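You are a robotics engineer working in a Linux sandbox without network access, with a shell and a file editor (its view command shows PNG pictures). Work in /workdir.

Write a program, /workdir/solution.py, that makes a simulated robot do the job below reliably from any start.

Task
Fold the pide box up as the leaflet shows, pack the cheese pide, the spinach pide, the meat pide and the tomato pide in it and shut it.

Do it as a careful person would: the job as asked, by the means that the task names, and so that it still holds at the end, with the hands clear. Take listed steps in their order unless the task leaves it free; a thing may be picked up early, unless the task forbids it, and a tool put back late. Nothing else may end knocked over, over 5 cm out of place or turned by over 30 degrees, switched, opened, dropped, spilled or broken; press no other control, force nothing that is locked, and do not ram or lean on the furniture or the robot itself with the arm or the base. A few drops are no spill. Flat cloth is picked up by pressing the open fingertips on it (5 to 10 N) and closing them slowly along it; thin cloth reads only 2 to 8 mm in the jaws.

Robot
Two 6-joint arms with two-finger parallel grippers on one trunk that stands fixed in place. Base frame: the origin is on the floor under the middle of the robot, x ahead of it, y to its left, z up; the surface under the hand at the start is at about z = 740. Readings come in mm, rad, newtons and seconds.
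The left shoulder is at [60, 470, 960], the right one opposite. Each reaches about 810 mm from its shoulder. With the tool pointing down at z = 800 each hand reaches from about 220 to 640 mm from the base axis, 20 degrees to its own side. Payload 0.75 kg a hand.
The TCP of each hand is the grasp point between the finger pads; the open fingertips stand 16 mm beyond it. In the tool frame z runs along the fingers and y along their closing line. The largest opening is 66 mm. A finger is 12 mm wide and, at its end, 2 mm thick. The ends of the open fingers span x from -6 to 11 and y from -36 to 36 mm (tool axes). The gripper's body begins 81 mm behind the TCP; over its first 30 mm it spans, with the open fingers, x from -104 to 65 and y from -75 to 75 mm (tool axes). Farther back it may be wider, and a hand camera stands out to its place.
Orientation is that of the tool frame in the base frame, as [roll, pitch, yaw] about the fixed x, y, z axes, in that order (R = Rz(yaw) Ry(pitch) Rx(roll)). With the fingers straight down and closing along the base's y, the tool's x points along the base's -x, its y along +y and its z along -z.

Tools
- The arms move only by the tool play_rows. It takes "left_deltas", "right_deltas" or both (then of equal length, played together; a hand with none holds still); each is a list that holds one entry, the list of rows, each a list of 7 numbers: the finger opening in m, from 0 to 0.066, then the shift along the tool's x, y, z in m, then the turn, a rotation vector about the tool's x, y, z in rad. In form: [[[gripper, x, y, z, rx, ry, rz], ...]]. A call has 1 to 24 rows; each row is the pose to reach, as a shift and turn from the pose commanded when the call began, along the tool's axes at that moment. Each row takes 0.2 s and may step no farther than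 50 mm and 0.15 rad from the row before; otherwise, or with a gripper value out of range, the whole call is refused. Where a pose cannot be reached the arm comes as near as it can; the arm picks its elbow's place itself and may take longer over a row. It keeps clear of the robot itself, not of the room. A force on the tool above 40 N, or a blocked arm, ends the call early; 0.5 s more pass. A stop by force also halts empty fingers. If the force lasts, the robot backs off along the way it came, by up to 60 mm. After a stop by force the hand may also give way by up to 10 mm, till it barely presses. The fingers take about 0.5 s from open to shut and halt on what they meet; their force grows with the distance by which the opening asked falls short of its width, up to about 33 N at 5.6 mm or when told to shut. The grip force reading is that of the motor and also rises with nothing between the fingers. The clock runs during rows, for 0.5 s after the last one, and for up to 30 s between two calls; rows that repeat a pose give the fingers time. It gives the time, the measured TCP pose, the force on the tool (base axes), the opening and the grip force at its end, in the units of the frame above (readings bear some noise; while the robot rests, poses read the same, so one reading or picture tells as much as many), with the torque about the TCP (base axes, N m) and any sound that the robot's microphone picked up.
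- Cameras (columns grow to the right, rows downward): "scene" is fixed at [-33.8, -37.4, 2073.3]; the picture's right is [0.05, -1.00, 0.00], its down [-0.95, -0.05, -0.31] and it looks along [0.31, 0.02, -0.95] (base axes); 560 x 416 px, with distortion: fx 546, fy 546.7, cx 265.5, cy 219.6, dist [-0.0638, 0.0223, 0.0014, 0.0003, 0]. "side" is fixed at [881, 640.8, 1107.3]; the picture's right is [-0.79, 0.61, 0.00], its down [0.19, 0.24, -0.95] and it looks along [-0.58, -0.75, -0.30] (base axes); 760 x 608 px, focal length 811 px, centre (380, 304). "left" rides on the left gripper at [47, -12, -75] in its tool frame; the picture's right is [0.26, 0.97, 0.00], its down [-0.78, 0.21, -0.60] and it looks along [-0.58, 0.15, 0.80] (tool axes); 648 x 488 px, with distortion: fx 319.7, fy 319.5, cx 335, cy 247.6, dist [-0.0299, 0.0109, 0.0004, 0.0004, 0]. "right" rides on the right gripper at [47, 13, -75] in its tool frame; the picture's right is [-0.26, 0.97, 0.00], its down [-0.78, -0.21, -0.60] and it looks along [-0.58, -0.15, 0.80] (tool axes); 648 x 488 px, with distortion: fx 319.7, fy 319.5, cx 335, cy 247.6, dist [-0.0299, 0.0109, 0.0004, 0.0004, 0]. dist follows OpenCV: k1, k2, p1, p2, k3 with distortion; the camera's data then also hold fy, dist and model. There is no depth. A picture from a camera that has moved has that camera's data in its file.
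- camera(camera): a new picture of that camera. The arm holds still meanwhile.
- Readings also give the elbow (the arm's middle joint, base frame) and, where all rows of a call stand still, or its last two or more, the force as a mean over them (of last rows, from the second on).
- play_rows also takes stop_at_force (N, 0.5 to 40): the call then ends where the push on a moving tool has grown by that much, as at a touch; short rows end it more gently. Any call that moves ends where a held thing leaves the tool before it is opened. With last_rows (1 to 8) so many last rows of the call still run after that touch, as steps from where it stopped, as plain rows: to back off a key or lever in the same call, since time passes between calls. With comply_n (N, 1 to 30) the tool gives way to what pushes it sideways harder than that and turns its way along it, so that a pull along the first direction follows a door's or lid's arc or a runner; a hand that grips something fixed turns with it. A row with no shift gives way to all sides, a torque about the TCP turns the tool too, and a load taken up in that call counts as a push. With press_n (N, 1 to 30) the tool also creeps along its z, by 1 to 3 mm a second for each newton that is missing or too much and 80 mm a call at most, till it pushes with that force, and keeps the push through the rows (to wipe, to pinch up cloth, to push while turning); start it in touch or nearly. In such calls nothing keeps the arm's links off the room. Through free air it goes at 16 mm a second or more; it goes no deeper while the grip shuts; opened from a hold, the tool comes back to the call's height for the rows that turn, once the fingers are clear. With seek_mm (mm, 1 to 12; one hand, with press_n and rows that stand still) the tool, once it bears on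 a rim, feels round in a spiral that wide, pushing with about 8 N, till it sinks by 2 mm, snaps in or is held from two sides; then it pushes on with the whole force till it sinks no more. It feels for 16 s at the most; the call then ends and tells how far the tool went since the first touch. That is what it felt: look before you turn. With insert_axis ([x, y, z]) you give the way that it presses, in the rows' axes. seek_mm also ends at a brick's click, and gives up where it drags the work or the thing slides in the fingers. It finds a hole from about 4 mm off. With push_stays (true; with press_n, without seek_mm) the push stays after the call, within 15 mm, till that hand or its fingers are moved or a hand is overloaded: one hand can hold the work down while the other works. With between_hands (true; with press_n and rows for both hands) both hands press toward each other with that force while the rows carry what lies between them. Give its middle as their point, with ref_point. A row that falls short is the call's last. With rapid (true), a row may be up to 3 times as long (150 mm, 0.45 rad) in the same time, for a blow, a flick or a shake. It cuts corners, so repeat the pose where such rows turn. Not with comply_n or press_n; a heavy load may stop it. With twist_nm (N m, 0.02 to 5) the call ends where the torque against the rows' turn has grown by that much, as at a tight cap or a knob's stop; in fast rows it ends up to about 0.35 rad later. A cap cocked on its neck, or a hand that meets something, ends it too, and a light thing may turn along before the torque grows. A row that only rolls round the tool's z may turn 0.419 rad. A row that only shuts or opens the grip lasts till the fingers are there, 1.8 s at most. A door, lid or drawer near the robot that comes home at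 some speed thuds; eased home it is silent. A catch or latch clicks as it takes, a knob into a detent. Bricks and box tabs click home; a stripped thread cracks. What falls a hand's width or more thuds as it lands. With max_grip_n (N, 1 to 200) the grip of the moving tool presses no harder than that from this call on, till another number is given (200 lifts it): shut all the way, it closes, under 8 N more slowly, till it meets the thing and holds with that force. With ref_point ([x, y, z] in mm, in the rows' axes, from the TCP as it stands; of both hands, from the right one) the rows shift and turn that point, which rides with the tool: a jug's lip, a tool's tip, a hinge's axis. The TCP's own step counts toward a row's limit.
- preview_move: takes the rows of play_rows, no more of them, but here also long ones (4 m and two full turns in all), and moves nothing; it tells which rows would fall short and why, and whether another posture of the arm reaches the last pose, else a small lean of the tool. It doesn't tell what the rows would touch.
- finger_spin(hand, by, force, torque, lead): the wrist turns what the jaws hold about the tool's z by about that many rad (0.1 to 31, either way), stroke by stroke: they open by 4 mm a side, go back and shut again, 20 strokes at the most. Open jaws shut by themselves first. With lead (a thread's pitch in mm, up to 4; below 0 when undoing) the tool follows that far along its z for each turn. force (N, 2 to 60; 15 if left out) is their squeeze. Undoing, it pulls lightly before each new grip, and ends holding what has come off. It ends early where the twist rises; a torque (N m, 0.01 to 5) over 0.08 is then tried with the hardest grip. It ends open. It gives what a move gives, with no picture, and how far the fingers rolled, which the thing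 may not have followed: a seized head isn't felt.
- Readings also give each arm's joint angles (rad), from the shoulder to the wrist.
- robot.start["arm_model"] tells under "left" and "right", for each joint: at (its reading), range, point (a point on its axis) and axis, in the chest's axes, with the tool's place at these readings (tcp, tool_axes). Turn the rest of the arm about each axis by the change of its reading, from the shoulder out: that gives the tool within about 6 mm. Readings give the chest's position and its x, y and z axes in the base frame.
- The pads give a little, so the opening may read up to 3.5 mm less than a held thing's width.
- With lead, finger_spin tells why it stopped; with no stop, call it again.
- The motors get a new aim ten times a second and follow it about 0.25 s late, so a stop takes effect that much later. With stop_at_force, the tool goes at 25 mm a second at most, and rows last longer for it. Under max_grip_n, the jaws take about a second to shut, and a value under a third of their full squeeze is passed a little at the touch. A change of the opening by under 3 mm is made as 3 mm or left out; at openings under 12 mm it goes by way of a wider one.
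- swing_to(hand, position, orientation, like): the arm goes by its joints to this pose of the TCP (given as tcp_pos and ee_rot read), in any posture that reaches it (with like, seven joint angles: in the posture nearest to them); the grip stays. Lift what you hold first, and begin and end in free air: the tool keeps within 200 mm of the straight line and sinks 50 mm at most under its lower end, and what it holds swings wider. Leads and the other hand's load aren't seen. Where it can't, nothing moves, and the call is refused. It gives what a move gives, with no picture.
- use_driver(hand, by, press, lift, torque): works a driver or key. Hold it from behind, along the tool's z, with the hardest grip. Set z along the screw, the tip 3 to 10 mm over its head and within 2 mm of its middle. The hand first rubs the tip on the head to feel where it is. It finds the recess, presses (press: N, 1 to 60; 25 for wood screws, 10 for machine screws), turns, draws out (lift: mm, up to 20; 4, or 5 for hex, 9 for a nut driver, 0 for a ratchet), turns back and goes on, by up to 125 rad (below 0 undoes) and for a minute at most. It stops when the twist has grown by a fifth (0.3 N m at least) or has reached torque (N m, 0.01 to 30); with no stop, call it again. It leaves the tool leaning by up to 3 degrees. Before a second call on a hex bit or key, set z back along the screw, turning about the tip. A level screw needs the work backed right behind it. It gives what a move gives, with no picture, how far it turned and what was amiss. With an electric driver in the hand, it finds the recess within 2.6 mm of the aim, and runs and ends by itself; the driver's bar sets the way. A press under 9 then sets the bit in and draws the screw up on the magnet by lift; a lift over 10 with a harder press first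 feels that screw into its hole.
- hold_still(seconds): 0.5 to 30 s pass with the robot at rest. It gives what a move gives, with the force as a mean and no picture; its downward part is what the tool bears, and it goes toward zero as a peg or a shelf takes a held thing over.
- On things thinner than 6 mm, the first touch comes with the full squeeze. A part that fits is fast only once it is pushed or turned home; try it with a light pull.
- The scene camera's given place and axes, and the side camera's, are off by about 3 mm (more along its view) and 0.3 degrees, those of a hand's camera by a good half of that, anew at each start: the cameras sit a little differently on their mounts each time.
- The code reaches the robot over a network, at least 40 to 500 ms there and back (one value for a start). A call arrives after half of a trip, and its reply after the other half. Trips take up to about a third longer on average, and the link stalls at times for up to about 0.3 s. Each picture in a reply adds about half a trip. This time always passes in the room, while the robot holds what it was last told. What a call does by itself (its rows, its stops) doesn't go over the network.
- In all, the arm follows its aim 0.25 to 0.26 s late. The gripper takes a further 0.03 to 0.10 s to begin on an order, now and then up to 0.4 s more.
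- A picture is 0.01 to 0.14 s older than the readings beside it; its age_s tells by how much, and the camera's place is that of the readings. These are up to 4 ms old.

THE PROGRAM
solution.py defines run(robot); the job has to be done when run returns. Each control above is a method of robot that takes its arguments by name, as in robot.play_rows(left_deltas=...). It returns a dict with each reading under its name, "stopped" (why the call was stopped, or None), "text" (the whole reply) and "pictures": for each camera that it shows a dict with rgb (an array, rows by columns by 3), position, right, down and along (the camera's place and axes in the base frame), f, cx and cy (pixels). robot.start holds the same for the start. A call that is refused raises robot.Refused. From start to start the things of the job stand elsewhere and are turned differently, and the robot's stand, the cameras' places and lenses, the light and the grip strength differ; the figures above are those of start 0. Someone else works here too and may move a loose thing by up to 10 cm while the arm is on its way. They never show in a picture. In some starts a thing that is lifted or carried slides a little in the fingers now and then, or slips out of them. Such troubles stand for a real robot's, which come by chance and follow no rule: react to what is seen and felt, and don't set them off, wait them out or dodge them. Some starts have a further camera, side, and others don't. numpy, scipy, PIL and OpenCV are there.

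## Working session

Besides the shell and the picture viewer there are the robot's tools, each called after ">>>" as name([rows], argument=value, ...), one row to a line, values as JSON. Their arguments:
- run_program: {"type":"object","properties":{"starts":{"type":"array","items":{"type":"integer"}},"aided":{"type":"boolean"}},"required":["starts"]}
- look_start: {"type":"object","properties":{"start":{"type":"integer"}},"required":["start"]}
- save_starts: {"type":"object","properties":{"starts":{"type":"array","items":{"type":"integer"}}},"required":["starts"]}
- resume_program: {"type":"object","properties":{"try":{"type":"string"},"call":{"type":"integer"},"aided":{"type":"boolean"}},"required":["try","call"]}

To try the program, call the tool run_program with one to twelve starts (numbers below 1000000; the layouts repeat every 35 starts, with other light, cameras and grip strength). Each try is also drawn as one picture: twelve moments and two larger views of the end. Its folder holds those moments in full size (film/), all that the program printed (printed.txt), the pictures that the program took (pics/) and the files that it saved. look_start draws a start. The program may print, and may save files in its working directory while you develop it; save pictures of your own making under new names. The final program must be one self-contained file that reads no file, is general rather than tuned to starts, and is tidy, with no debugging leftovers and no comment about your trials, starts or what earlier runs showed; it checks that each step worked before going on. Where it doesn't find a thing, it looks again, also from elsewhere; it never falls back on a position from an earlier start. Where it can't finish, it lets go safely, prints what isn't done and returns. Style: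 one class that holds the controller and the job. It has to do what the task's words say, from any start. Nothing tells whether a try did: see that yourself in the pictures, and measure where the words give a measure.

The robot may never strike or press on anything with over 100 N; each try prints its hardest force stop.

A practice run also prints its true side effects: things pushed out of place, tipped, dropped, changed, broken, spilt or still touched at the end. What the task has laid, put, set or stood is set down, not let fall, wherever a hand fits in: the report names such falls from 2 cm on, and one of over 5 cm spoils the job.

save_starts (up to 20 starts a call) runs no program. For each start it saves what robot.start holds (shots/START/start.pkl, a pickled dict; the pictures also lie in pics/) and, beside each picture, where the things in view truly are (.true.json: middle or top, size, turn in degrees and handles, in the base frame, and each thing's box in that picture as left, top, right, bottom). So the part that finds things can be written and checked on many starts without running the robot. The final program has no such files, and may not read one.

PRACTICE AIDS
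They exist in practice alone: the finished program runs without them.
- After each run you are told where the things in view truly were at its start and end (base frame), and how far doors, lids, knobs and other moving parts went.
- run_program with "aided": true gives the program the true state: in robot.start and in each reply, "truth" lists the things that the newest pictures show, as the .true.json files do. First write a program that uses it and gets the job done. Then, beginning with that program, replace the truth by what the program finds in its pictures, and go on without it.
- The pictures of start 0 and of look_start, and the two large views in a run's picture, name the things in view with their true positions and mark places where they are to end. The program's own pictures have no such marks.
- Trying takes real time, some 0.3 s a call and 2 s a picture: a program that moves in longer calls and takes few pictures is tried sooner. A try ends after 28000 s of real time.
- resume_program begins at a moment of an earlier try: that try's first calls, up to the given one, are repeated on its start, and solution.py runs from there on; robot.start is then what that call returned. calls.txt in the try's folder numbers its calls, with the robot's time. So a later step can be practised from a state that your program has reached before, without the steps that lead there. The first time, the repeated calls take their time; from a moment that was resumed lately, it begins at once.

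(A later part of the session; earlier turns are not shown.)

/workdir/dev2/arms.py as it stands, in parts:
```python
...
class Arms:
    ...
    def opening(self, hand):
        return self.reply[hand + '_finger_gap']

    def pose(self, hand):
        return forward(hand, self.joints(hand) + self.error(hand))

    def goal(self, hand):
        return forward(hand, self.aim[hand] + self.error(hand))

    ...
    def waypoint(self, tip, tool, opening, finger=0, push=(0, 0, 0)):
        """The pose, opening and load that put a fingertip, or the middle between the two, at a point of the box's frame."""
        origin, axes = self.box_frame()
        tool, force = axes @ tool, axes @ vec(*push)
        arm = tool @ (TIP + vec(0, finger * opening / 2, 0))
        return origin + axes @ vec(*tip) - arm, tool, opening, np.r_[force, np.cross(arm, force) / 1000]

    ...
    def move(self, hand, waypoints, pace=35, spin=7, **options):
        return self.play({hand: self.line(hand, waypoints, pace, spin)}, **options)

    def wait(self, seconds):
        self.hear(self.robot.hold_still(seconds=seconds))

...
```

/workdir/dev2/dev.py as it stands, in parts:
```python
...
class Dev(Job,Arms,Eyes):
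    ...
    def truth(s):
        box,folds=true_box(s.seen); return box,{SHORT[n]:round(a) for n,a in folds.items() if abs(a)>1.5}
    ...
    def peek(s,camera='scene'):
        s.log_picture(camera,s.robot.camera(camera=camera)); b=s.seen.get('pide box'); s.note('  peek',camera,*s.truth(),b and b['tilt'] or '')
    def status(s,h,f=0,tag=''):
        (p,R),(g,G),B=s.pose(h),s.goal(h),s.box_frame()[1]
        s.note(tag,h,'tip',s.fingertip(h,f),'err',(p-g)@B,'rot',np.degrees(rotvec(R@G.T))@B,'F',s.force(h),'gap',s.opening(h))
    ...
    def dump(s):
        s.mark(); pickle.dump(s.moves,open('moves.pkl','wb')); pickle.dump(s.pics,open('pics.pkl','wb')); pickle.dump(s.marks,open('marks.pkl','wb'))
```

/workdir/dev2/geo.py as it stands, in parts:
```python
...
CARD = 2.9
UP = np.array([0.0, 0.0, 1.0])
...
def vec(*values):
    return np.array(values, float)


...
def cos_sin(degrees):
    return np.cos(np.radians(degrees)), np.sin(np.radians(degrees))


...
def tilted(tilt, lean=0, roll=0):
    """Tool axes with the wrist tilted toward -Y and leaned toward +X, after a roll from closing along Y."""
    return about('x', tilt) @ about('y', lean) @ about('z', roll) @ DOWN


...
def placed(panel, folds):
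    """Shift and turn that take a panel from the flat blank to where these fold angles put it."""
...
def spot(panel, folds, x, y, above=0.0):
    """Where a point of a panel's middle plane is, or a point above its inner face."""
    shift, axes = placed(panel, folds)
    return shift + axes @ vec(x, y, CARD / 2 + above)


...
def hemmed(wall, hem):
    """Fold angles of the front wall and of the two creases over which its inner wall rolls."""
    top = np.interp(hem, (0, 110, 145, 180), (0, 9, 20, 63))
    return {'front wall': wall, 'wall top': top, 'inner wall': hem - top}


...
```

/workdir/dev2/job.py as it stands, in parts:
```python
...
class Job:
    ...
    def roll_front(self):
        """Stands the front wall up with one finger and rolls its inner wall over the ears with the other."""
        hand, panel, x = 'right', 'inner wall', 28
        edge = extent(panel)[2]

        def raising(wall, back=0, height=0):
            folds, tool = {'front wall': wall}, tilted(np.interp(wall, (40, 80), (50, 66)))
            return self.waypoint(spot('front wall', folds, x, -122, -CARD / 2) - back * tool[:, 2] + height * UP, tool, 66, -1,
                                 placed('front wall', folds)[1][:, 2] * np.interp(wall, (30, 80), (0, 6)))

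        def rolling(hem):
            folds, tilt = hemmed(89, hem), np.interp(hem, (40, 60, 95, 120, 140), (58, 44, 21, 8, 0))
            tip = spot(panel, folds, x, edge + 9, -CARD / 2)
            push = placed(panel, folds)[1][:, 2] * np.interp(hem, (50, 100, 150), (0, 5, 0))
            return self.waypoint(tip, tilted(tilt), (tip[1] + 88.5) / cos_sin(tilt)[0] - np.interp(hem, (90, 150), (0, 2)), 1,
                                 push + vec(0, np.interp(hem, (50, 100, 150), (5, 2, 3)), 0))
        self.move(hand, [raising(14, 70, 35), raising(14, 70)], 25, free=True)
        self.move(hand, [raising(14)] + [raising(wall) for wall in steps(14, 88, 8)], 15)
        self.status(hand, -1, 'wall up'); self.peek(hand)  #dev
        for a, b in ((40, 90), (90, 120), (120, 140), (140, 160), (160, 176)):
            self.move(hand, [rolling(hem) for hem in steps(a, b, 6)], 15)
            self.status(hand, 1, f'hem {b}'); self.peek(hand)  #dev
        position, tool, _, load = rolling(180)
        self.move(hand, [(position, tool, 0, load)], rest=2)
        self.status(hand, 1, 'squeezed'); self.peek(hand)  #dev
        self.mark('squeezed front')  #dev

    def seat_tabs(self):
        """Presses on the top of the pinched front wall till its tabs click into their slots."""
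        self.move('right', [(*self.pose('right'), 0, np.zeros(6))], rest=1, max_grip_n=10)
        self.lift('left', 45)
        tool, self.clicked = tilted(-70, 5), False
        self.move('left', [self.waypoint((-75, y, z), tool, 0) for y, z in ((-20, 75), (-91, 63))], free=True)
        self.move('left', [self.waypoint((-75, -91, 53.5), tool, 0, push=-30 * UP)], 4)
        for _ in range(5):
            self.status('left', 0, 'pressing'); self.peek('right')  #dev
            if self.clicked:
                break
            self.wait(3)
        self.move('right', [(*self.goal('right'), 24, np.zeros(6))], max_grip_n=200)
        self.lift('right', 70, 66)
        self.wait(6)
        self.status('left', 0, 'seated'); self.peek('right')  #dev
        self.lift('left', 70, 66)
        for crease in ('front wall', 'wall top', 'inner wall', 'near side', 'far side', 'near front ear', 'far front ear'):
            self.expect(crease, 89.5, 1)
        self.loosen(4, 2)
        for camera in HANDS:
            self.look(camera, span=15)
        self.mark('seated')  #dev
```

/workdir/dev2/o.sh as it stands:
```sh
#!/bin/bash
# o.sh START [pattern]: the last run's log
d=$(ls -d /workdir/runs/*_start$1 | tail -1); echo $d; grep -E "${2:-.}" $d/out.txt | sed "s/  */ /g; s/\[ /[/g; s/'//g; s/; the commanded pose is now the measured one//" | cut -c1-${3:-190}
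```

```bash
cd /workdir/dev2; python3 - <<'E'
s=open('job.py').read()
a=s.index("        def rolling(hem):"); b=s.index("        self.move(hand, [raising(14, 70, 35)")
s=s[:a]+'''        def rolling(hem):
            folds = hemmed(89, hem)
            tip = spot(panel, folds, x, edge + 7, -CARD / 2)
            span = tip[1:] - (-88.5, np.interp(hem, (55, 95, 125, 180), (38, 29, 19, 15)))
            tilt = min(np.degrees(np.arctan2(span[1], span[0])), 0.7 * (178 - hem))
            push = placed(panel, folds)[1][:, 2] * np.interp(hem, (50, 100, 130, 170), (0, 6, 5, 0))
            return self.waypoint(tip, tilted(tilt), span[0] / cos_sin(tilt)[0] - np.interp(hem, (90, 150), (0, 2)), 1,
                                 push + vec(0, np.interp(hem, (50, 100, 130, 170), (5, 5, 7, 3)), 0))
'''+s[b:]
s=s.replace("""        self.move(hand, [(position, tool, 0, load)], rest=2)
        self.status(hand, 1, 'squeezed'); self.peek(hand)  #dev
""","""        self.move(hand, [(position, tool, 0, load)], rest=2)
        for _ in range(4):
            self.status(hand, 1, 'squeezed'); self.peek(hand)  #dev
            if self.opening(hand) < 11:
                break
            self.wait(3)
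""")
s=s.replace("""        for _ in range(5):
            self.status('left', 0, 'pressing')""","""        position, axes = self.pose('right')
        self.move('right', [(position, axes, 0, np.r_[-22 * UP, 0, 0, 0])])
        for _ in range(5):
            self.status('right', 1, 'pulling')  #dev
            self.status('left', 0, 'pressing')""")
s=s.replace("self.move('right', [(*self.goal('right'), 24, np.zeros(6))], max_grip_n=200)","self.move('right', [(*self.pose('right'), opening, np.zeros(6)) for opening in (0, 0, 24)], max_grip_n=200)")
open('job.py','w').write(s)
E
cd /workdir; cat > solution.py <<'E'
import sys; sys.path.insert(0,'/workdir/dev2')
from dev import *
def run(robot):
    a=Dev(robot,resume=('048_start25','raised front'))
    try:
        a.roll_front(); a.seat_tabs()
    finally: a.dump()
E
python3 dev2/dry.py 25
```

```text
[133 249s] MARK squeezed front 133
[135 253s]    CHECK left hands 6 line [259]
[136 255s]    CHECK left hands 6 line [260]
[137 257s]    CHECK right hands 7 line [262]
[143 259s]    CHECK right hands 7 line [269]
[144 261s]    CHECK right hands 5 line [270]
[146 262s]    CHECK left hands 8 line [273]
[147 265s] MARK seated 147
time 265.2 calls 147
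```

>>> resume_program(try="048_start25", call=125, aided=true)

```text
start 25: the program ran to its end; ended at 293 s after 36 calls; force stops 0; side effects: none; picture: runs/050_start25/film.png
truly, at the start (base frame, mm): pide box middle [354.0, -22.0, 741.0], turned 13.0 degrees; cheese pide middle [562.0, -204.0, 763.0], turned 90.0 degrees; pide box inside top [353.0, -21.0, 743.0], turned 13.0 degrees; spinach pide middle [569.0, -50.0, 762.0], turned 85.0 degrees; meat pide middle [576.0, 103.0, 762.0], turned 89.0 degrees; tomato pide middle [584.0, 257.0, 763.0], turned 84.0 degrees; pide box wall top middle [385.0, -157.0, 741.0], turned to -0.0 degrees (shut 90.0, open 0.0); pide box inner wall middle [392.0, -183.0, 741.0], turned to -0.0 degrees (shut 90.0, open 0.0); pide box front wall middle [379.0, -130.0, 741.0], turned to -0.0 degrees (shut 90.0, open 0.0); pide box left front ear middle [248.0, -163.0, 741.0], turned to -0.0 degrees (shut 90.0, open 0.0); pide box right front ear middle [511.0, -101.0, 741.0], turned to -0.0 degrees (shut 90.0, open 0.0); pide box left side middle [222.0, -53.0, 741.0], turned to 0.0 degrees (shut 90.0, open 0.0); pide box back wall middle [328.0, 86.0, 741.0], turned to -0.0 degrees (shut 90.0, open 0.0); pide box right side middle [486.0, 9.0, 741.0], turned to 0.0 degrees (shut 90.0, open 0.0); pide box lid middle [304.0, 188.0, 741.0], turned to 0.0 degrees (shut 90.0, open 0.0); pide box right back ear middle [460.0, 116.0, 741.0], turned to 0.0 degrees (shut 90.0, open 0.0)
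truly, at the end (base frame, mm): pide box middle [351.0, -79.0, 741.0], turned 5.0 degrees; cheese pide middle [562.0, -204.0, 763.0], turned 90.0 degrees; pide box inside top [351.0, -77.0, 743.0], turned 5.0 degrees; spinach pide middle [569.0, -50.0, 762.0], turned 85.0 degrees; meat pide middle [576.0, 103.0, 762.0], turned 89.0 degrees; tomato pide middle [584.0, 257.0, 763.0], turned 84.0 degrees; pide box wall top middle [359.0, -162.0, 790.0], turned to 81.8 degrees (shut 90.0, open 0.0); pide box inner wall middle [359.0, -158.0, 767.0], turned to 97.2 degrees (shut 90.0, open 0.0); pide box front wall middle [359.0, -165.0, 766.0], turned to 89.4 degrees (shut 90.0, open 0.0); pide box right front ear middle [441.0, -154.0, 766.0], turned to 89.6 degrees (shut 90.0, open 0.0); pide box left front ear middle [277.0, -169.0, 766.0], turned to 89.6 degrees (shut 90.0, open 0.0); pide box left side middle [239.0, -89.0, 766.0], turned to 88.9 degrees (shut 90.0, open 0.0); pide box right side middle [462.0, -68.0, 766.0], turned to 88.9 degrees (shut 90.0, open 0.0); pide box left back ear middle [225.0, 20.0, 765.0], turned to -8.8 degrees (shut 90.0, open 0.0); pide box back wall middle [340.0, 32.0, 741.0], turned to 0.0 degrees (shut 90.0, open 0.0); pide box right back ear middle [456.0, 42.0, 765.0], turned to -8.5 degrees (shut 90.0, open 0.0)
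truly, parts that move: pide box wall top turns from 90 (shut) to 0 (open) degrees: -0 at the start, -1.2 to 82.1 on the way, 81.8 at the end; pide box inner wall turns from 90 (shut) to 0 (open) degrees: -0 at the start, -0 to 123.6 on the way, 97.2 at the end; pide box front wall turns from 90 (shut) to 0 (open) degrees: -0 at the start, -0.2 to 90.7 on the way, 89.4 at the end; pide box left front ear turns from 90 (shut) to 0 (open) degrees: -0 at the start, -0 to 91.7 on the way, 89.6 at the end; pide box right front ear turns from 90 (shut) to 0 (open) degrees: -0 at the start, -0 to 91.2 on the way, 89.6 at the end; pide box left side turns from 90 (shut) to 0 (open) degrees: 0 at the start, 0 to 88.9 on the way, 88.9 at the end; pide box back wall turns from 90 (shut) to 0 (open) degrees: -0 at the start, -0.4 to 1 on the way, 0 at the end; pide box right side turns from 90 (shut) to 0 (open) degrees: 0 at the start, 0 to 88.9 on the way, 88.9 at the end
```

```bash
cd /workdir/dev2; ./o.sh 25 | sed 's/nbe: -[0-9], //; s/, fbe: -[0-9]//'
```

```text
/workdir/runs/050_start25
[127 238s] wall up right tip [29. -88.1 39.2] err [0.8 1.1 2.3] rot [-0.1 -0.2 -0.3] F [0.1 -4.3 -1.9] gap 66.0
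[128 238s] peek right [345.2 -75.4 6.5] {FW: 90, IW: 54, ns: 83, nfe: 90, fs: 81, ffe: 90} 
[129 242s] hem 90 right tip [28.3 -46.3 59.3] err [0.3 1. 0.7] rot [0.1 -0.1 -0.1] F [0.2 -2.4 1. ] gap 50.8
[130 242s] peek right [345.1 -75.4 6.5] {FW: 91, WT: 6, IW: 81, ns: 83, nfe: 92, fs: 81, ffe: 91} 
[131 244s] hem 120 right tip [29. -51.5 41.3] err [1. -0.1 2.9] rot [0.2 -0.3 0.1] F [-5.8 -6.7 10.6] gap 40.0
[132 244s] peek right [345.2 -75.3 6.5] {FW: 91, WT: 11, IW: 104, ns: 83, nfe: 92, fs: 82, ffe: 91} 
[133 246s] hem 140 right tip [29.6 -55.5 34.7] err [1.5 1.3 6.5] rot [0.5 -0.4 0. ] F [-7. -9. 12.9] gap 33.6
[134 246s] peek right [345.2 -75.3 6.5] {FW: 90, WT: 14, IW: 113, ns: 83, nfe: 91, fs: 83, ffe: 91} 
[135 248s] hem 160 right tip [29.6 -60.9 28.4] err [1.4 2.8 8.7] rot [0.7 -0.5 -0.2] F [-8.8 -8.3 14. ] gap 26.9
[136 248s] peek right [345.3 -75.1 6.5] {FW: 90, WT: 25, IW: 116, ns: 85, nfe: 90, fs: 85, ffe: 90} 
[137 250s] hem 176 right tip [30. -66.4 24. ] err [1.8 4.3 9.7] rot [0.9 -0.6 -0.2] F [-7.3 -8.6 14. ] gap 21.4
[138 250s] peek right [345.2 -75.1 6.5] {FW: 90, WT: 36, IW: 121, ns: 86, nfe: 90, fs: 86, ffe: 90} 
[139 252s] squeezed right tip [29.9 -74.4 20.9] err [1.9 1.5 7.6] rot [0.6 -0.3 0.1] F [-7.3 -9.5 11.9] gap 13.8
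[140 252s] peek right [345.4 -75.1 6.5] {FW: 90, WT: 48, IW: 123, ns: 87, nfe: 90, fs: 87, ffe: 90} 
[141 256s] squeezed right tip [30.8 -78.7 19.4] err [2.7 -0.3 5.8] rot [0. -0.4 0.4] F [-4.7 -8.7 10.3] gap 9.2
[142 256s] peek right [345.6 -75. 6.6] {FW: 91, WT: 58, IW: 121, ns: 88, nfe: 90, fs: 88, ffe: 90} 
[142 256s] MARK squeezed front 142
[144 259s] CHECK left hands 7 line [259]
[145 262s] CHECK left hands 8 line [260]
[146 264s] CHECK right hands 11 line [262]
[147 265s] pulling right tip [34.3 -83.9 19.2] err [-0.6 -1.2 -2.7] rot [-0.1 0.1 -0.3] F [5.1 4.2 6.2] gap 9.7
[147 265s] pressing left tip [-72.5 -89.4 53.3] err [2.5 1.5 0. ] rot [0.4 -1.1 -0.4] F [-0. -0.7 25.6] gap 0.0
[148 265s] peek right [351.1 -79. 5.9] {FW: 90, WT: 64, IW: 116, ns: 88, nfe: 90, fs: 88, ffe: 90} 
[149 269s] pulling right tip [34. -84.6 18.1] err [-0.9 -2. -3.8] rot [-0.2 0.1 -0.4] F [4.9 2.9 6.1] gap 9.9
[149 269s] pressing left tip [-72.6 -89.4 52.5] err [2.5 1.5 -0.8] rot [0.5 -1.4 -0.6] F [-0.6 2.1 28. ] gap 0.0
[150 269s] peek right [351.1 -79.6 5.8] {FW: 90, WT: 71, IW: 109, ns: 88, nfe: 90, fs: 88, ffe: 90} 
[151 274s] pulling right tip [33.7 -84.7 17.7] err [-1.2 -2.2 -4.2] rot [-0.2 0.2 -0.5] F [4.7 2.7 3.9] gap 10.1
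[151 274s] pressing left tip [-72.6 -89.7 51.9] err [2.4 1.2 -1.3] rot [0.5 -1.5 -0.6] F [-0.4 2.7 28. ] gap 0.0
[152 274s] peek right [351.1 -80.1 5.6] {FW: 90, WT: 77, IW: 103, ns: 89, nfe: 90, fs: 89, ffe: 90} 
[153 278s] !! None [heard: click, click]
[153 278s] pulling right tip [33.7 -84.9 17.5] err [-1.2 -2.4 -4.4] rot [-0.2 0.2 -0.5] F [4. 2.4 8.2] gap 10.1
[153 278s] pressing left tip [-72.8 -89.6 51.3] err [2.3 1.3 -1.9] rot [0.6 -1.5 -0.6] F [0.3 2.3 29.4] gap 0.0
[154 278s] peek right [350.9 -80.2 5.5] {FW: 90, WT: 80, IW: 100, ns: 89, nfe: 90, fs: 89, ffe: 90} 
[154 278s] CHECK right hands 14 line [269]
[155 280s] CHECK right hands 14 line [270]
[157 289s] seated left tip [-72.8 -90. 51. ] err [2.2 0.9 -2.2] rot [0.5 -1.4 -0.6] F [1.6 -0.5 28. ] gap 0.0
[158 289s] peek right [350.7 -80.6 5.7] {FW: 90, WT: 82, IW: 97, ns: 89, nfe: 90, fs: 89, ffe: 90} 
[158 289s] CHECK left hands 12 line [273]
[160 292s] see left ok 89/0 tip [-75.9 -88.7 119.8] moved [-3. 1. -0.3] box [350.4 -80.6 4.3] err [-0.4 -2.1 -1.1] {FW: 89, WT: 89, IW: 90, ns: 89, nfe: 90, fs: 90, ffe: 90} {FW: 89, WT: 82,
[161 292s] see right ok 77/0 tip [32.4 -85.1 93.2] moved [-1.7 0.8 -0.7] box [351.5 -81.4 4.3] err [0.6 -2.9 -1.2] {FW: 88, WT: 89, IW: 90, ns: 89, nfe: 90, fs: 90, ffe: 90} {FW: 89, WT: 82,
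[161 292s] MARK seated 161
[161 292s] MARK end 161
```

```bash
cd /workdir/dev2; python3 - <<'E'
import sys,json,glob,numpy as np
sys.path.insert(0,'/workdir/dev'); import util
rows=[]
for S in range(35):
    t=util.truth(S); t=t if isinstance(t,dict) else {x['name']:x for x in t}
    P=np.array([t[n+' pide']['centre'] for n in ('cheese','spinach','meat','tomato')],float)
    a,b=np.polyfit(P[:,1],P[:,0],1); rows.append([S,*(a*y+b-31 for y in (-250,0,150,260,330)),P[0,1],P[3,1]])
R=np.array(rows); print(R[:,1:6].min(0).round(), np.median(R[:,1:6],0).round(), R[:,1:6].max(0).round()); print(R[np.argsort(R[:,4])[:6]].round())
print([k for k in t]); print(t['cheese pide'])
import pickle; s=pickle.load(open('/workdir/shots/25/start.pkl','rb')); print([j['range'] for j in s['arm_model']['left']['joints']] if 'joints' in s['arm_model']['left'] else s['arm_model']['left'])
E
```

```text
[469. 485. 483. 481. 480.] [541. 536. 532. 530. 530.] [608. 605. 607. 609. 611.]
[[   1.  489.  485.  483.  481.  480.  235. -227.]
 [  18.  488.  487.  486.  485.  484.  233. -229.]
 [   7.  487.  487.  486.  486.  486.  278. -184.]
 [  13.  499.  493.  489.  486.  485.   75. -387.]
 [   4.  480.  486.  490.  492.  494.  203. -259.]
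 [  15.  500.  497.  495.  493.  492.  196. -266.]]
['pide box', 'cheese pide', 'pide box inside', 'spinach pide', 'meat pide', 'tomato pide', 'pide box inner wall', 'pide box wall top', 'pide box front wall', 'pide box right front ear', 'pide box back wall', 'pide box left front ear', 'pide box lid', 'pide box left back ear', 'pide box right side', 'pide box right back ear']
{'name': 'cheese pide', 'centre': [581.0, 267.0, 763.0], 'size': [124.0, 42.0, 22.0], 'yaw': -90.0, 'tilt': 0, 'foot_top_z': [752.0, 774.0], 'box': [292, 238, 380, 271]}
{'at': [0.89902, 0.26634, 0.0, 1.22313, 0.00122, 1.66539, 0.89867], 'range': [[-3.05433, 3.05433], [-1.81514, 1.22173], [0.0, 0.0], [0.03491, 3.10669], [-3.05433, 3.05433], [-1.8326, 2.19911], [-3.05433, 3.05433]], 'point': [[60.0, 470.0, -48.0], [60.0, 470.0, 0.0], [60.0, 470.0, 0.0], [144.9, 363.2, 273.7], [269.0, 207.2, 290.0], [331.0, 129.2, 298.1], [330.0, 130.2, 193.4]], 'axis': [[0.0, 0.0, -1.0], [0.7827, 0.6224, 0.0], [0.0, 0.0, 0.0], [0.7827, 0.6224, 0.0], [-0.6203, 0.7802, -0.0812], [0.7828, 0.6223, -0.0012], [0.0092, -0.0097, 0.9999]], 'slides': [False, False, False, False, False, False, False], 'tcp': [329.2, 131.1, 98.4], 'tool_axes': [[-1.0, -0.0003, 0.0084], [-0.0002, 1.0, 0.0097], [-0.0084, 0.0097, -0.9999]]}
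```

```bash
cd /workdir/dev2; wc -l *.py; cat geo.py
```

```text
  198 arms.py
   70 dev.py
   18 dry.py
  235 eyes.py
  301 geo.py
  279 job.py
   11 mont.py
   13 probe.py
   20 t1.py
   15 t2.py
    9 t3.py
   17 t4.py
   12 t5.py
   10 t6.py
   14 t7.py
 1222 total
import re

import cv2
import numpy as np
from scipy.ndimage import map_coordinates
from scipy.spatial.transform import Rotation

HANDS = ('left', 'right')
NEAR, FAR = -1, 1
TABLE = 740.0
CARD = 2.9
UP = np.array([0.0, 0.0, 1.0])
DOWN = np.diag([-1.0, 1.0, -1.0])


def vec(*values):
    return np.array(values, float)


def unit(v):
    return v / np.linalg.norm(v, axis=-1, keepdims=True)


def turn(vector):
    return cv2.Rodrigues(np.asarray(vector, float))[0]


def rotvec(matrix):
    return Rotation.from_matrix(matrix).as_rotvec()


def about(axis, degrees):
    return turn(np.eye(3)['xyz'.index(axis)] * np.radians(degrees))


def cos_sin(degrees):
    return np.cos(np.radians(degrees)), np.sin(np.radians(degrees))


def steps(first, last, size):
    return np.linspace(first, last, int(np.ceil(abs(last - first) / size)) + 1)[1:]


def tilted(tilt, lean=0, roll=0):
    """Tool axes with the wrist tilted toward -Y and leaned toward +X, after a roll from closing along Y."""
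    return about('x', tilt) @ about('y', lean) @ about('z', roll) @ DOWN


def aligned(closing, back):
    """Tool axes that close along one direction, with the wrist as nearly as may be in another."""
    y = unit(np.array(closing, float))
    z = -unit(back - (back @ y) * y)
    return np.c_[np.cross(y, z), y, z]


# The arms

SHOULDER = {'left': vec(60, 470, 960), 'right': vec(60, -470, 960)}
JOINT_SIGN = {'left': vec(-1, 1, 1, -1, 1, -1), 'right': vec(1, 1, 1, 1, 1, 1)}
UPPER_ARM, FOREARM, WRIST = vec(59.55, 0, 300), 300.0, 199.7
STIFFNESS = vec(170, 280, 330, 60, 150, 15)
FRICTION = vec(0.15, 0.7, 1.2, 0.18, 0.35, 0.02)
STRAIGHTEST = 0.6
LOST_COMMAND = np.diag(vec(5, 5, 5, 15, 15, 15) / 1000) ** 2
TIP = vec(4.5, 0, 15.5)
FINGER_EDGE = np.array([(-14.12, 3.27, -25), (-0.65, -0.23, 14.83), (9.51, -0.08, 14.83), (15.45, 12.98, -15)])
STAND = np.array([(-300, -620, 766), (181, 620, 841)])


def gripper_balls(opening):
    """Balls that cover the gripper, in its own axes."""
    balls = [(vec(-80, 0, -118), 36), (vec(55, 0, -85), 16), (vec(30, 0, -92), 12)]
    for k in (-1, 1):
        balls += [(vec(3.5 - depth / 9, k * (opening / 2 + 1 + depth / 5), 13 - depth), 6 + depth * 0.37)
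                  for depth in range(0, 70, 10)]
        balls += [(vec(-8, k * y, -88), 28) for y in (10, max(30, opening / 2 + 20))]
    return balls


def links(hand, q):
    """Tool position and axes, and each joint's axis and place."""
    waist = turn([0, 0, q[0]])
    upper = waist @ turn([0, q[1], 0])
    fore = upper @ turn([0, q[2], 0])
    rolled = fore @ turn([0, 0, q[3]])
    tool = rolled @ turn([0, q[4], 0]) @ turn([0, 0, q[5]])
    shoulder = SHOULDER[hand]
    elbow = shoulder + upper @ UPPER_ARM
    wrist = elbow + fore[:, 2] * FOREARM
    axes = np.array([UP, waist[:, 1], waist[:, 1], fore[:, 2], rolled[:, 1], tool[:, 2]])
    return wrist + tool[:, 2] * WRIST, tool, axes, np.array([shoulder, shoulder, elbow, wrist, wrist, wrist])


def forward(hand, q):
    return links(hand, q)[:2]


def inverse(hand, position, tool):
    """Joint angles for a tool pose; the elbow is straightened where the pose is out of reach."""
    wrist = position - tool[:, 2] * WRIST - SHOULDER[hand]
    upper, crook = np.linalg.norm(UPPER_ARM), np.arctan2(UPPER_ARM[0], UPPER_ARM[2])
    bend = np.arccos(np.clip((wrist @ wrist - upper ** 2 - FOREARM ** 2) / (2 * upper * FOREARM), -1, 1))
    waist = np.arctan2(wrist[1], wrist[0])
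    lift = (np.arctan2(np.hypot(*wrist[:2]), wrist[2]) - crook
            - np.arctan2(FOREARM * np.sin(bend), upper + FOREARM * np.cos(bend)))
    rest = (turn([0, 0, waist]) @ turn([0, lift + bend + crook, 0])).T @ tool
    return vec(waist, lift, bend + crook, np.arctan2(rest[1, 2], rest[0, 2]),
               np.arccos(np.clip(rest[2, 2], -1, 1)), np.arctan2(rest[2, 1], -rest[2, 0]))


def jacobian(hand, q):
    position, _, axes, places = links(hand, q)
    return np.vstack([np.cross(axes, position - places).T / 1000, axes.T])


def nudged(hand, q, position, tool):
    """The joint angles near q that give a pose near q's."""
    now, axes = forward(hand, q)
    miss = np.r_[(position - now) / 200, rotvec(tool @ axes.T)]
    slope = jacobian(hand, q) * vec(5, 5, 5, 1, 1, 1)[:, None]
    return q + np.linalg.solve(slope.T @ slope + 0.01 * np.eye(6), slope.T @ miss)


def slack(hand, q):
    """How far each joint sags, and how far it trails its command through friction."""
    _, tool, axes, (shoulder, _, elbow, wrist, *_) = links(hand, q)
    weights = ((0.2 * shoulder + 0.8 * elbow, 7.85), ((elbow + wrist) / 2, 8.83), (wrist + tool[:, 2] * 80, 8.83))
    torque = sum(np.cross(place - shoulder, -weight * UP) @ axes[1] for place, weight in weights) / 1000
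    return vec(0, 2.17 * torque - 9, 0.5, 0, 1, 0) / 1000, vec(2.8, 6.9 + 1.71 * abs(torque), 7.8, 2.5, 4.7, 2.5) / 1000


# The blank. Its frame: origin under the middle of the base, X away from the robot, Y toward the lid.

def named(side, part):
    return ('near ' if side == NEAR else 'far ') + part


def cut_blank():
    """Each panel's parent, a point on its crease, the crease's axis, and its outline when flat."""
    def whole(*half):
        return list(half) + [(-x, y) for x, y in reversed(half)]

    panels = {
        'base': (None, (0, 0), (0, 0), whole((111.5, -86.5), (111.5, 86.7))),
        'front wall': ('base', (0, -86.5), (-1, 0), whole((113.6, -134.4), (113.6, -86.5))),
        'wall top': ('front wall', (0, -134.4), (-1, 0), whole((110, -141.2), (110, -134.4))),
        'inner wall': ('wall top', (0, -141.2), (-1, 0), whole((106, -187), (109.3, -141.2))),
        'back wall': ('base', (0, 86.7), (1, 0), whole((110.3, 86.7), (110.3, 134.7))),
        'lid': ('back wall', (0, 134.7), (1, 0), whole((107, 134.7), (108.5, 297.7))),
        'flap': ('lid', (0, 297.7), (1, 0), whole((103.7, 297.7), (92.3, 337.5))),
    }
    for side in (NEAR, FAR):
        wall = named(side, 'side')
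        for part, parent, point, axis, outline in (
                ('side', 'base', (111.5, 0), (0, -side), [(111.5, -83.1), (159.6, -83.1), (159.6, 83.1), (111.5, 83.1)]),
                ('front ear', wall, (0, -83.1), (-1, 0),
                 [(115, -142.6), (146.3, -142.6), (157.7, -121.7), (157.7, -83.1), (115, -83.1)]),
                ('back ear', wall, (0, 83.3), (1, 0),
                 [(113.3, 83.3), (157.3, 83.3), (157.3, 116.7), (147, 137.3), (113.3, 137.3)]),
                ('wing', 'lid', (107, 0), (0, -side),
                 [(107, 140.7), (115, 142.7), (123.3, 148.3), (132.3, 158.3), (139.7, 170), (146, 184.3),
                  (146.3, 276.3), (107, 290.7)])):
            panels[named(side, part)] = (parent, (side * point[0], point[1]), axis,
                                         [(side * x, y) for x, y in outline[::side]])
    return {name: (parent, vec(*point, CARD / 2), vec(*axis, 0), np.array(outline, float))
            for name, (parent, point, axis, outline) in panels.items()}


PANELS = cut_blank()
CREASES = list(PANELS)[1:]


def placed(panel, folds):
    """Shift and turn that take a panel from the flat blank to where these fold angles put it."""
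    parent, point, axis, _ = PANELS[panel]
    if parent is None:
        return np.zeros(3), np.eye(3)
    shift, axes = placed(parent, folds)
    fold = turn(np.radians(folds.get(panel, 0)) * axis)
    return shift + axes @ (point - fold @ point), axes @ fold


def spot(panel, folds, x, y, above=0.0):
    """Where a point of a panel's middle plane is, or a point above its inner face."""
    shift, axes = placed(panel, folds)
    return shift + axes @ vec(x, y, CARD / 2 + above)


def extent(panel):
    """For a panel whose crease runs along X: the crease's Y, the way the panel points, and its free edge's Y."""
    crease, outline = PANELS[panel][1][1], PANELS['inner wall' if panel == 'wall top' else panel][3]
    way = int(np.sign(crease))
    return crease, way, way * np.max(way * outline[:, 1])


def hemmed(wall, hem):
    """Fold angles of the front wall and of the two creases over which its inner wall rolls."""
    top = np.interp(hem, (0, 110, 145, 180), (0, 9, 20, 63))
    return {'front wall': wall, 'wall top': top, 'inner wall': hem - top}


def bent(panel, angle):
    """Fold angles when a panel is lifted by its edge to this angle with the table."""
    wall = max(0, 0.85 * (angle - 15))
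    return hemmed(wall, angle - wall) if panel == 'inner wall' else {panel: angle}


def sprung(peak):
    """The angle to which a crease springs back after it has been folded so far."""
    return 0.57 * (peak - 11)


def along_outline(outline, spacing, margin):
    """Points along the sides of a chain of corners, and the direction of the side at each."""
    points, directions = [], []
    for a, b in zip(outline, outline[1:]):
        length = np.linalg.norm(b - a)
        for distance in np.arange(margin, length - margin, spacing):
            points.append(a + (b - a) * distance / length)
            directions.append((b - a) / length)
    return np.array(points), np.array(directions)


def rim_samples():
    """Points round every panel: panel number, place on the flat blank and outward direction."""
    found = []
    for number, (name, (_, _, _, outline)) in enumerate(PANELS.items()):
        points, directions = along_outline(np.vstack([outline, outline[:1]]), 4, 2.5)
        for (x, y), (dx, dy) in zip(points, directions):
            on_tab = name == 'inner wall' and dx > 0.9 and 40 < abs(x) < 83
            if not on_tab:
                found.append((number, x, y, CARD / 2, dy, -dx, 0))
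    found = np.array(found)
    return found[:, 0].astype(int), found[:, 1:4], found[:, 4:]


RIM_PANEL, RIM_POINT, RIM_OUTWARD = rim_samples()


# The cameras. A view is a camera's axes (right, down, along) and its place.

TINTS = np.arange(-0.3, 0.42, 0.01)
CARD_OVER_TABLE = 0.29


def project(picture, view, points):
    local = (points - view[1]) @ view[0]
    x, y = (local[..., i] / np.maximum(local[..., 2], 1) for i in (0, 1))
    k1, k2, p1, p2, _ = picture.get('dist', np.zeros(5))
    r2 = np.minimum(x * x + y * y, 4)
    scale = 1 + k1 * r2 + k2 * r2 * r2
    x, y = x * scale + 2 * p1 * x * y + p2 * (r2 + 2 * x * x), y * scale + p1 * (r2 + 2 * y * y) + 2 * p2 * x * y
    return np.stack([picture['f'] * x + picture['cx'], picture.get('fy', picture['f']) * y + picture['cy']], -1)


def rays(picture, view, pixels):
    lens = np.array([[picture['f'], 0, picture['cx']], [0, picture.get('fy', picture['f']), picture['cy']], [0, 0, 1]])
    flat = cv2.undistortPoints(np.reshape(pixels, (-1, 1, 2)).astype(float), lens,
                               vec(*picture.get('dist', np.zeros(5)))).reshape(-1, 2)
    return np.c_[flat, np.ones(len(flat))] @ view[0].T


def at_height(picture, view, pixels, z):
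    direction = rays(picture, view, pixels)
    return view[1] + direction * ((z - view[1][2]) / np.minimum(direction[:, 2], -1e-3))[:, None]


def told_view(picture):
    left, _, right = np.linalg.svd(np.array([picture['right'], picture['down'], picture['along']], float).T)
    return left @ right, vec(*picture['position'])


def sample(image, pixels, outside=0.0):
    return map_coordinates(image, [pixels[..., 1], pixels[..., 0]], order=1, cval=outside)


def peak_of(response, offsets):
    """For each row of responses, the offset of its strongest peak, and that peak's height."""
    top, best = response.max(1), response.argmax(1)
    near = np.abs(np.arange(response.shape[1]) - best[:, None]) < 5
    weight = np.clip(response - 0.6 * top[:, None], 0, None) * near
    return weight @ offsets / (weight.sum(1) + 1e-9), top


# What is estimated: errors of the joint readings (lasting, and of the present posture), of the cameras' mounts,
# the blank's place and turn, and its fold angles.

OFFSET = {'left': slice(0, 6), 'right': slice(6, 12)}
DRIFT = {'left': slice(12, 18), 'right': slice(18, 24)}
MOUNT = {'left': slice(24, 30), 'right': slice(30, 36), 'scene': slice(36, 42)}
BOX = slice(42, 45)
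FOLD = {name: 45 + i for i, name in enumerate(CREASES)}
STATES = 45 + len(CREASES)
DRIFT_SIZE = vec(1, 2, 2, 2, 3, 2) / 1000


# The job. Places of the blank are x, y and turn in degrees.

BOARD_NEAREST = 465
WORK_PLACE = {FAR: vec(308, -90, 3), NEAR: vec(345, -80, 4.5)}
SURVEY = ((290, 0, 190, 15, 15, -20), (330, 30, 130, 30, 0, -60), (270, 0, 110, 5, 25, 15), (350, -10, 100, 35, -10, -30))
```

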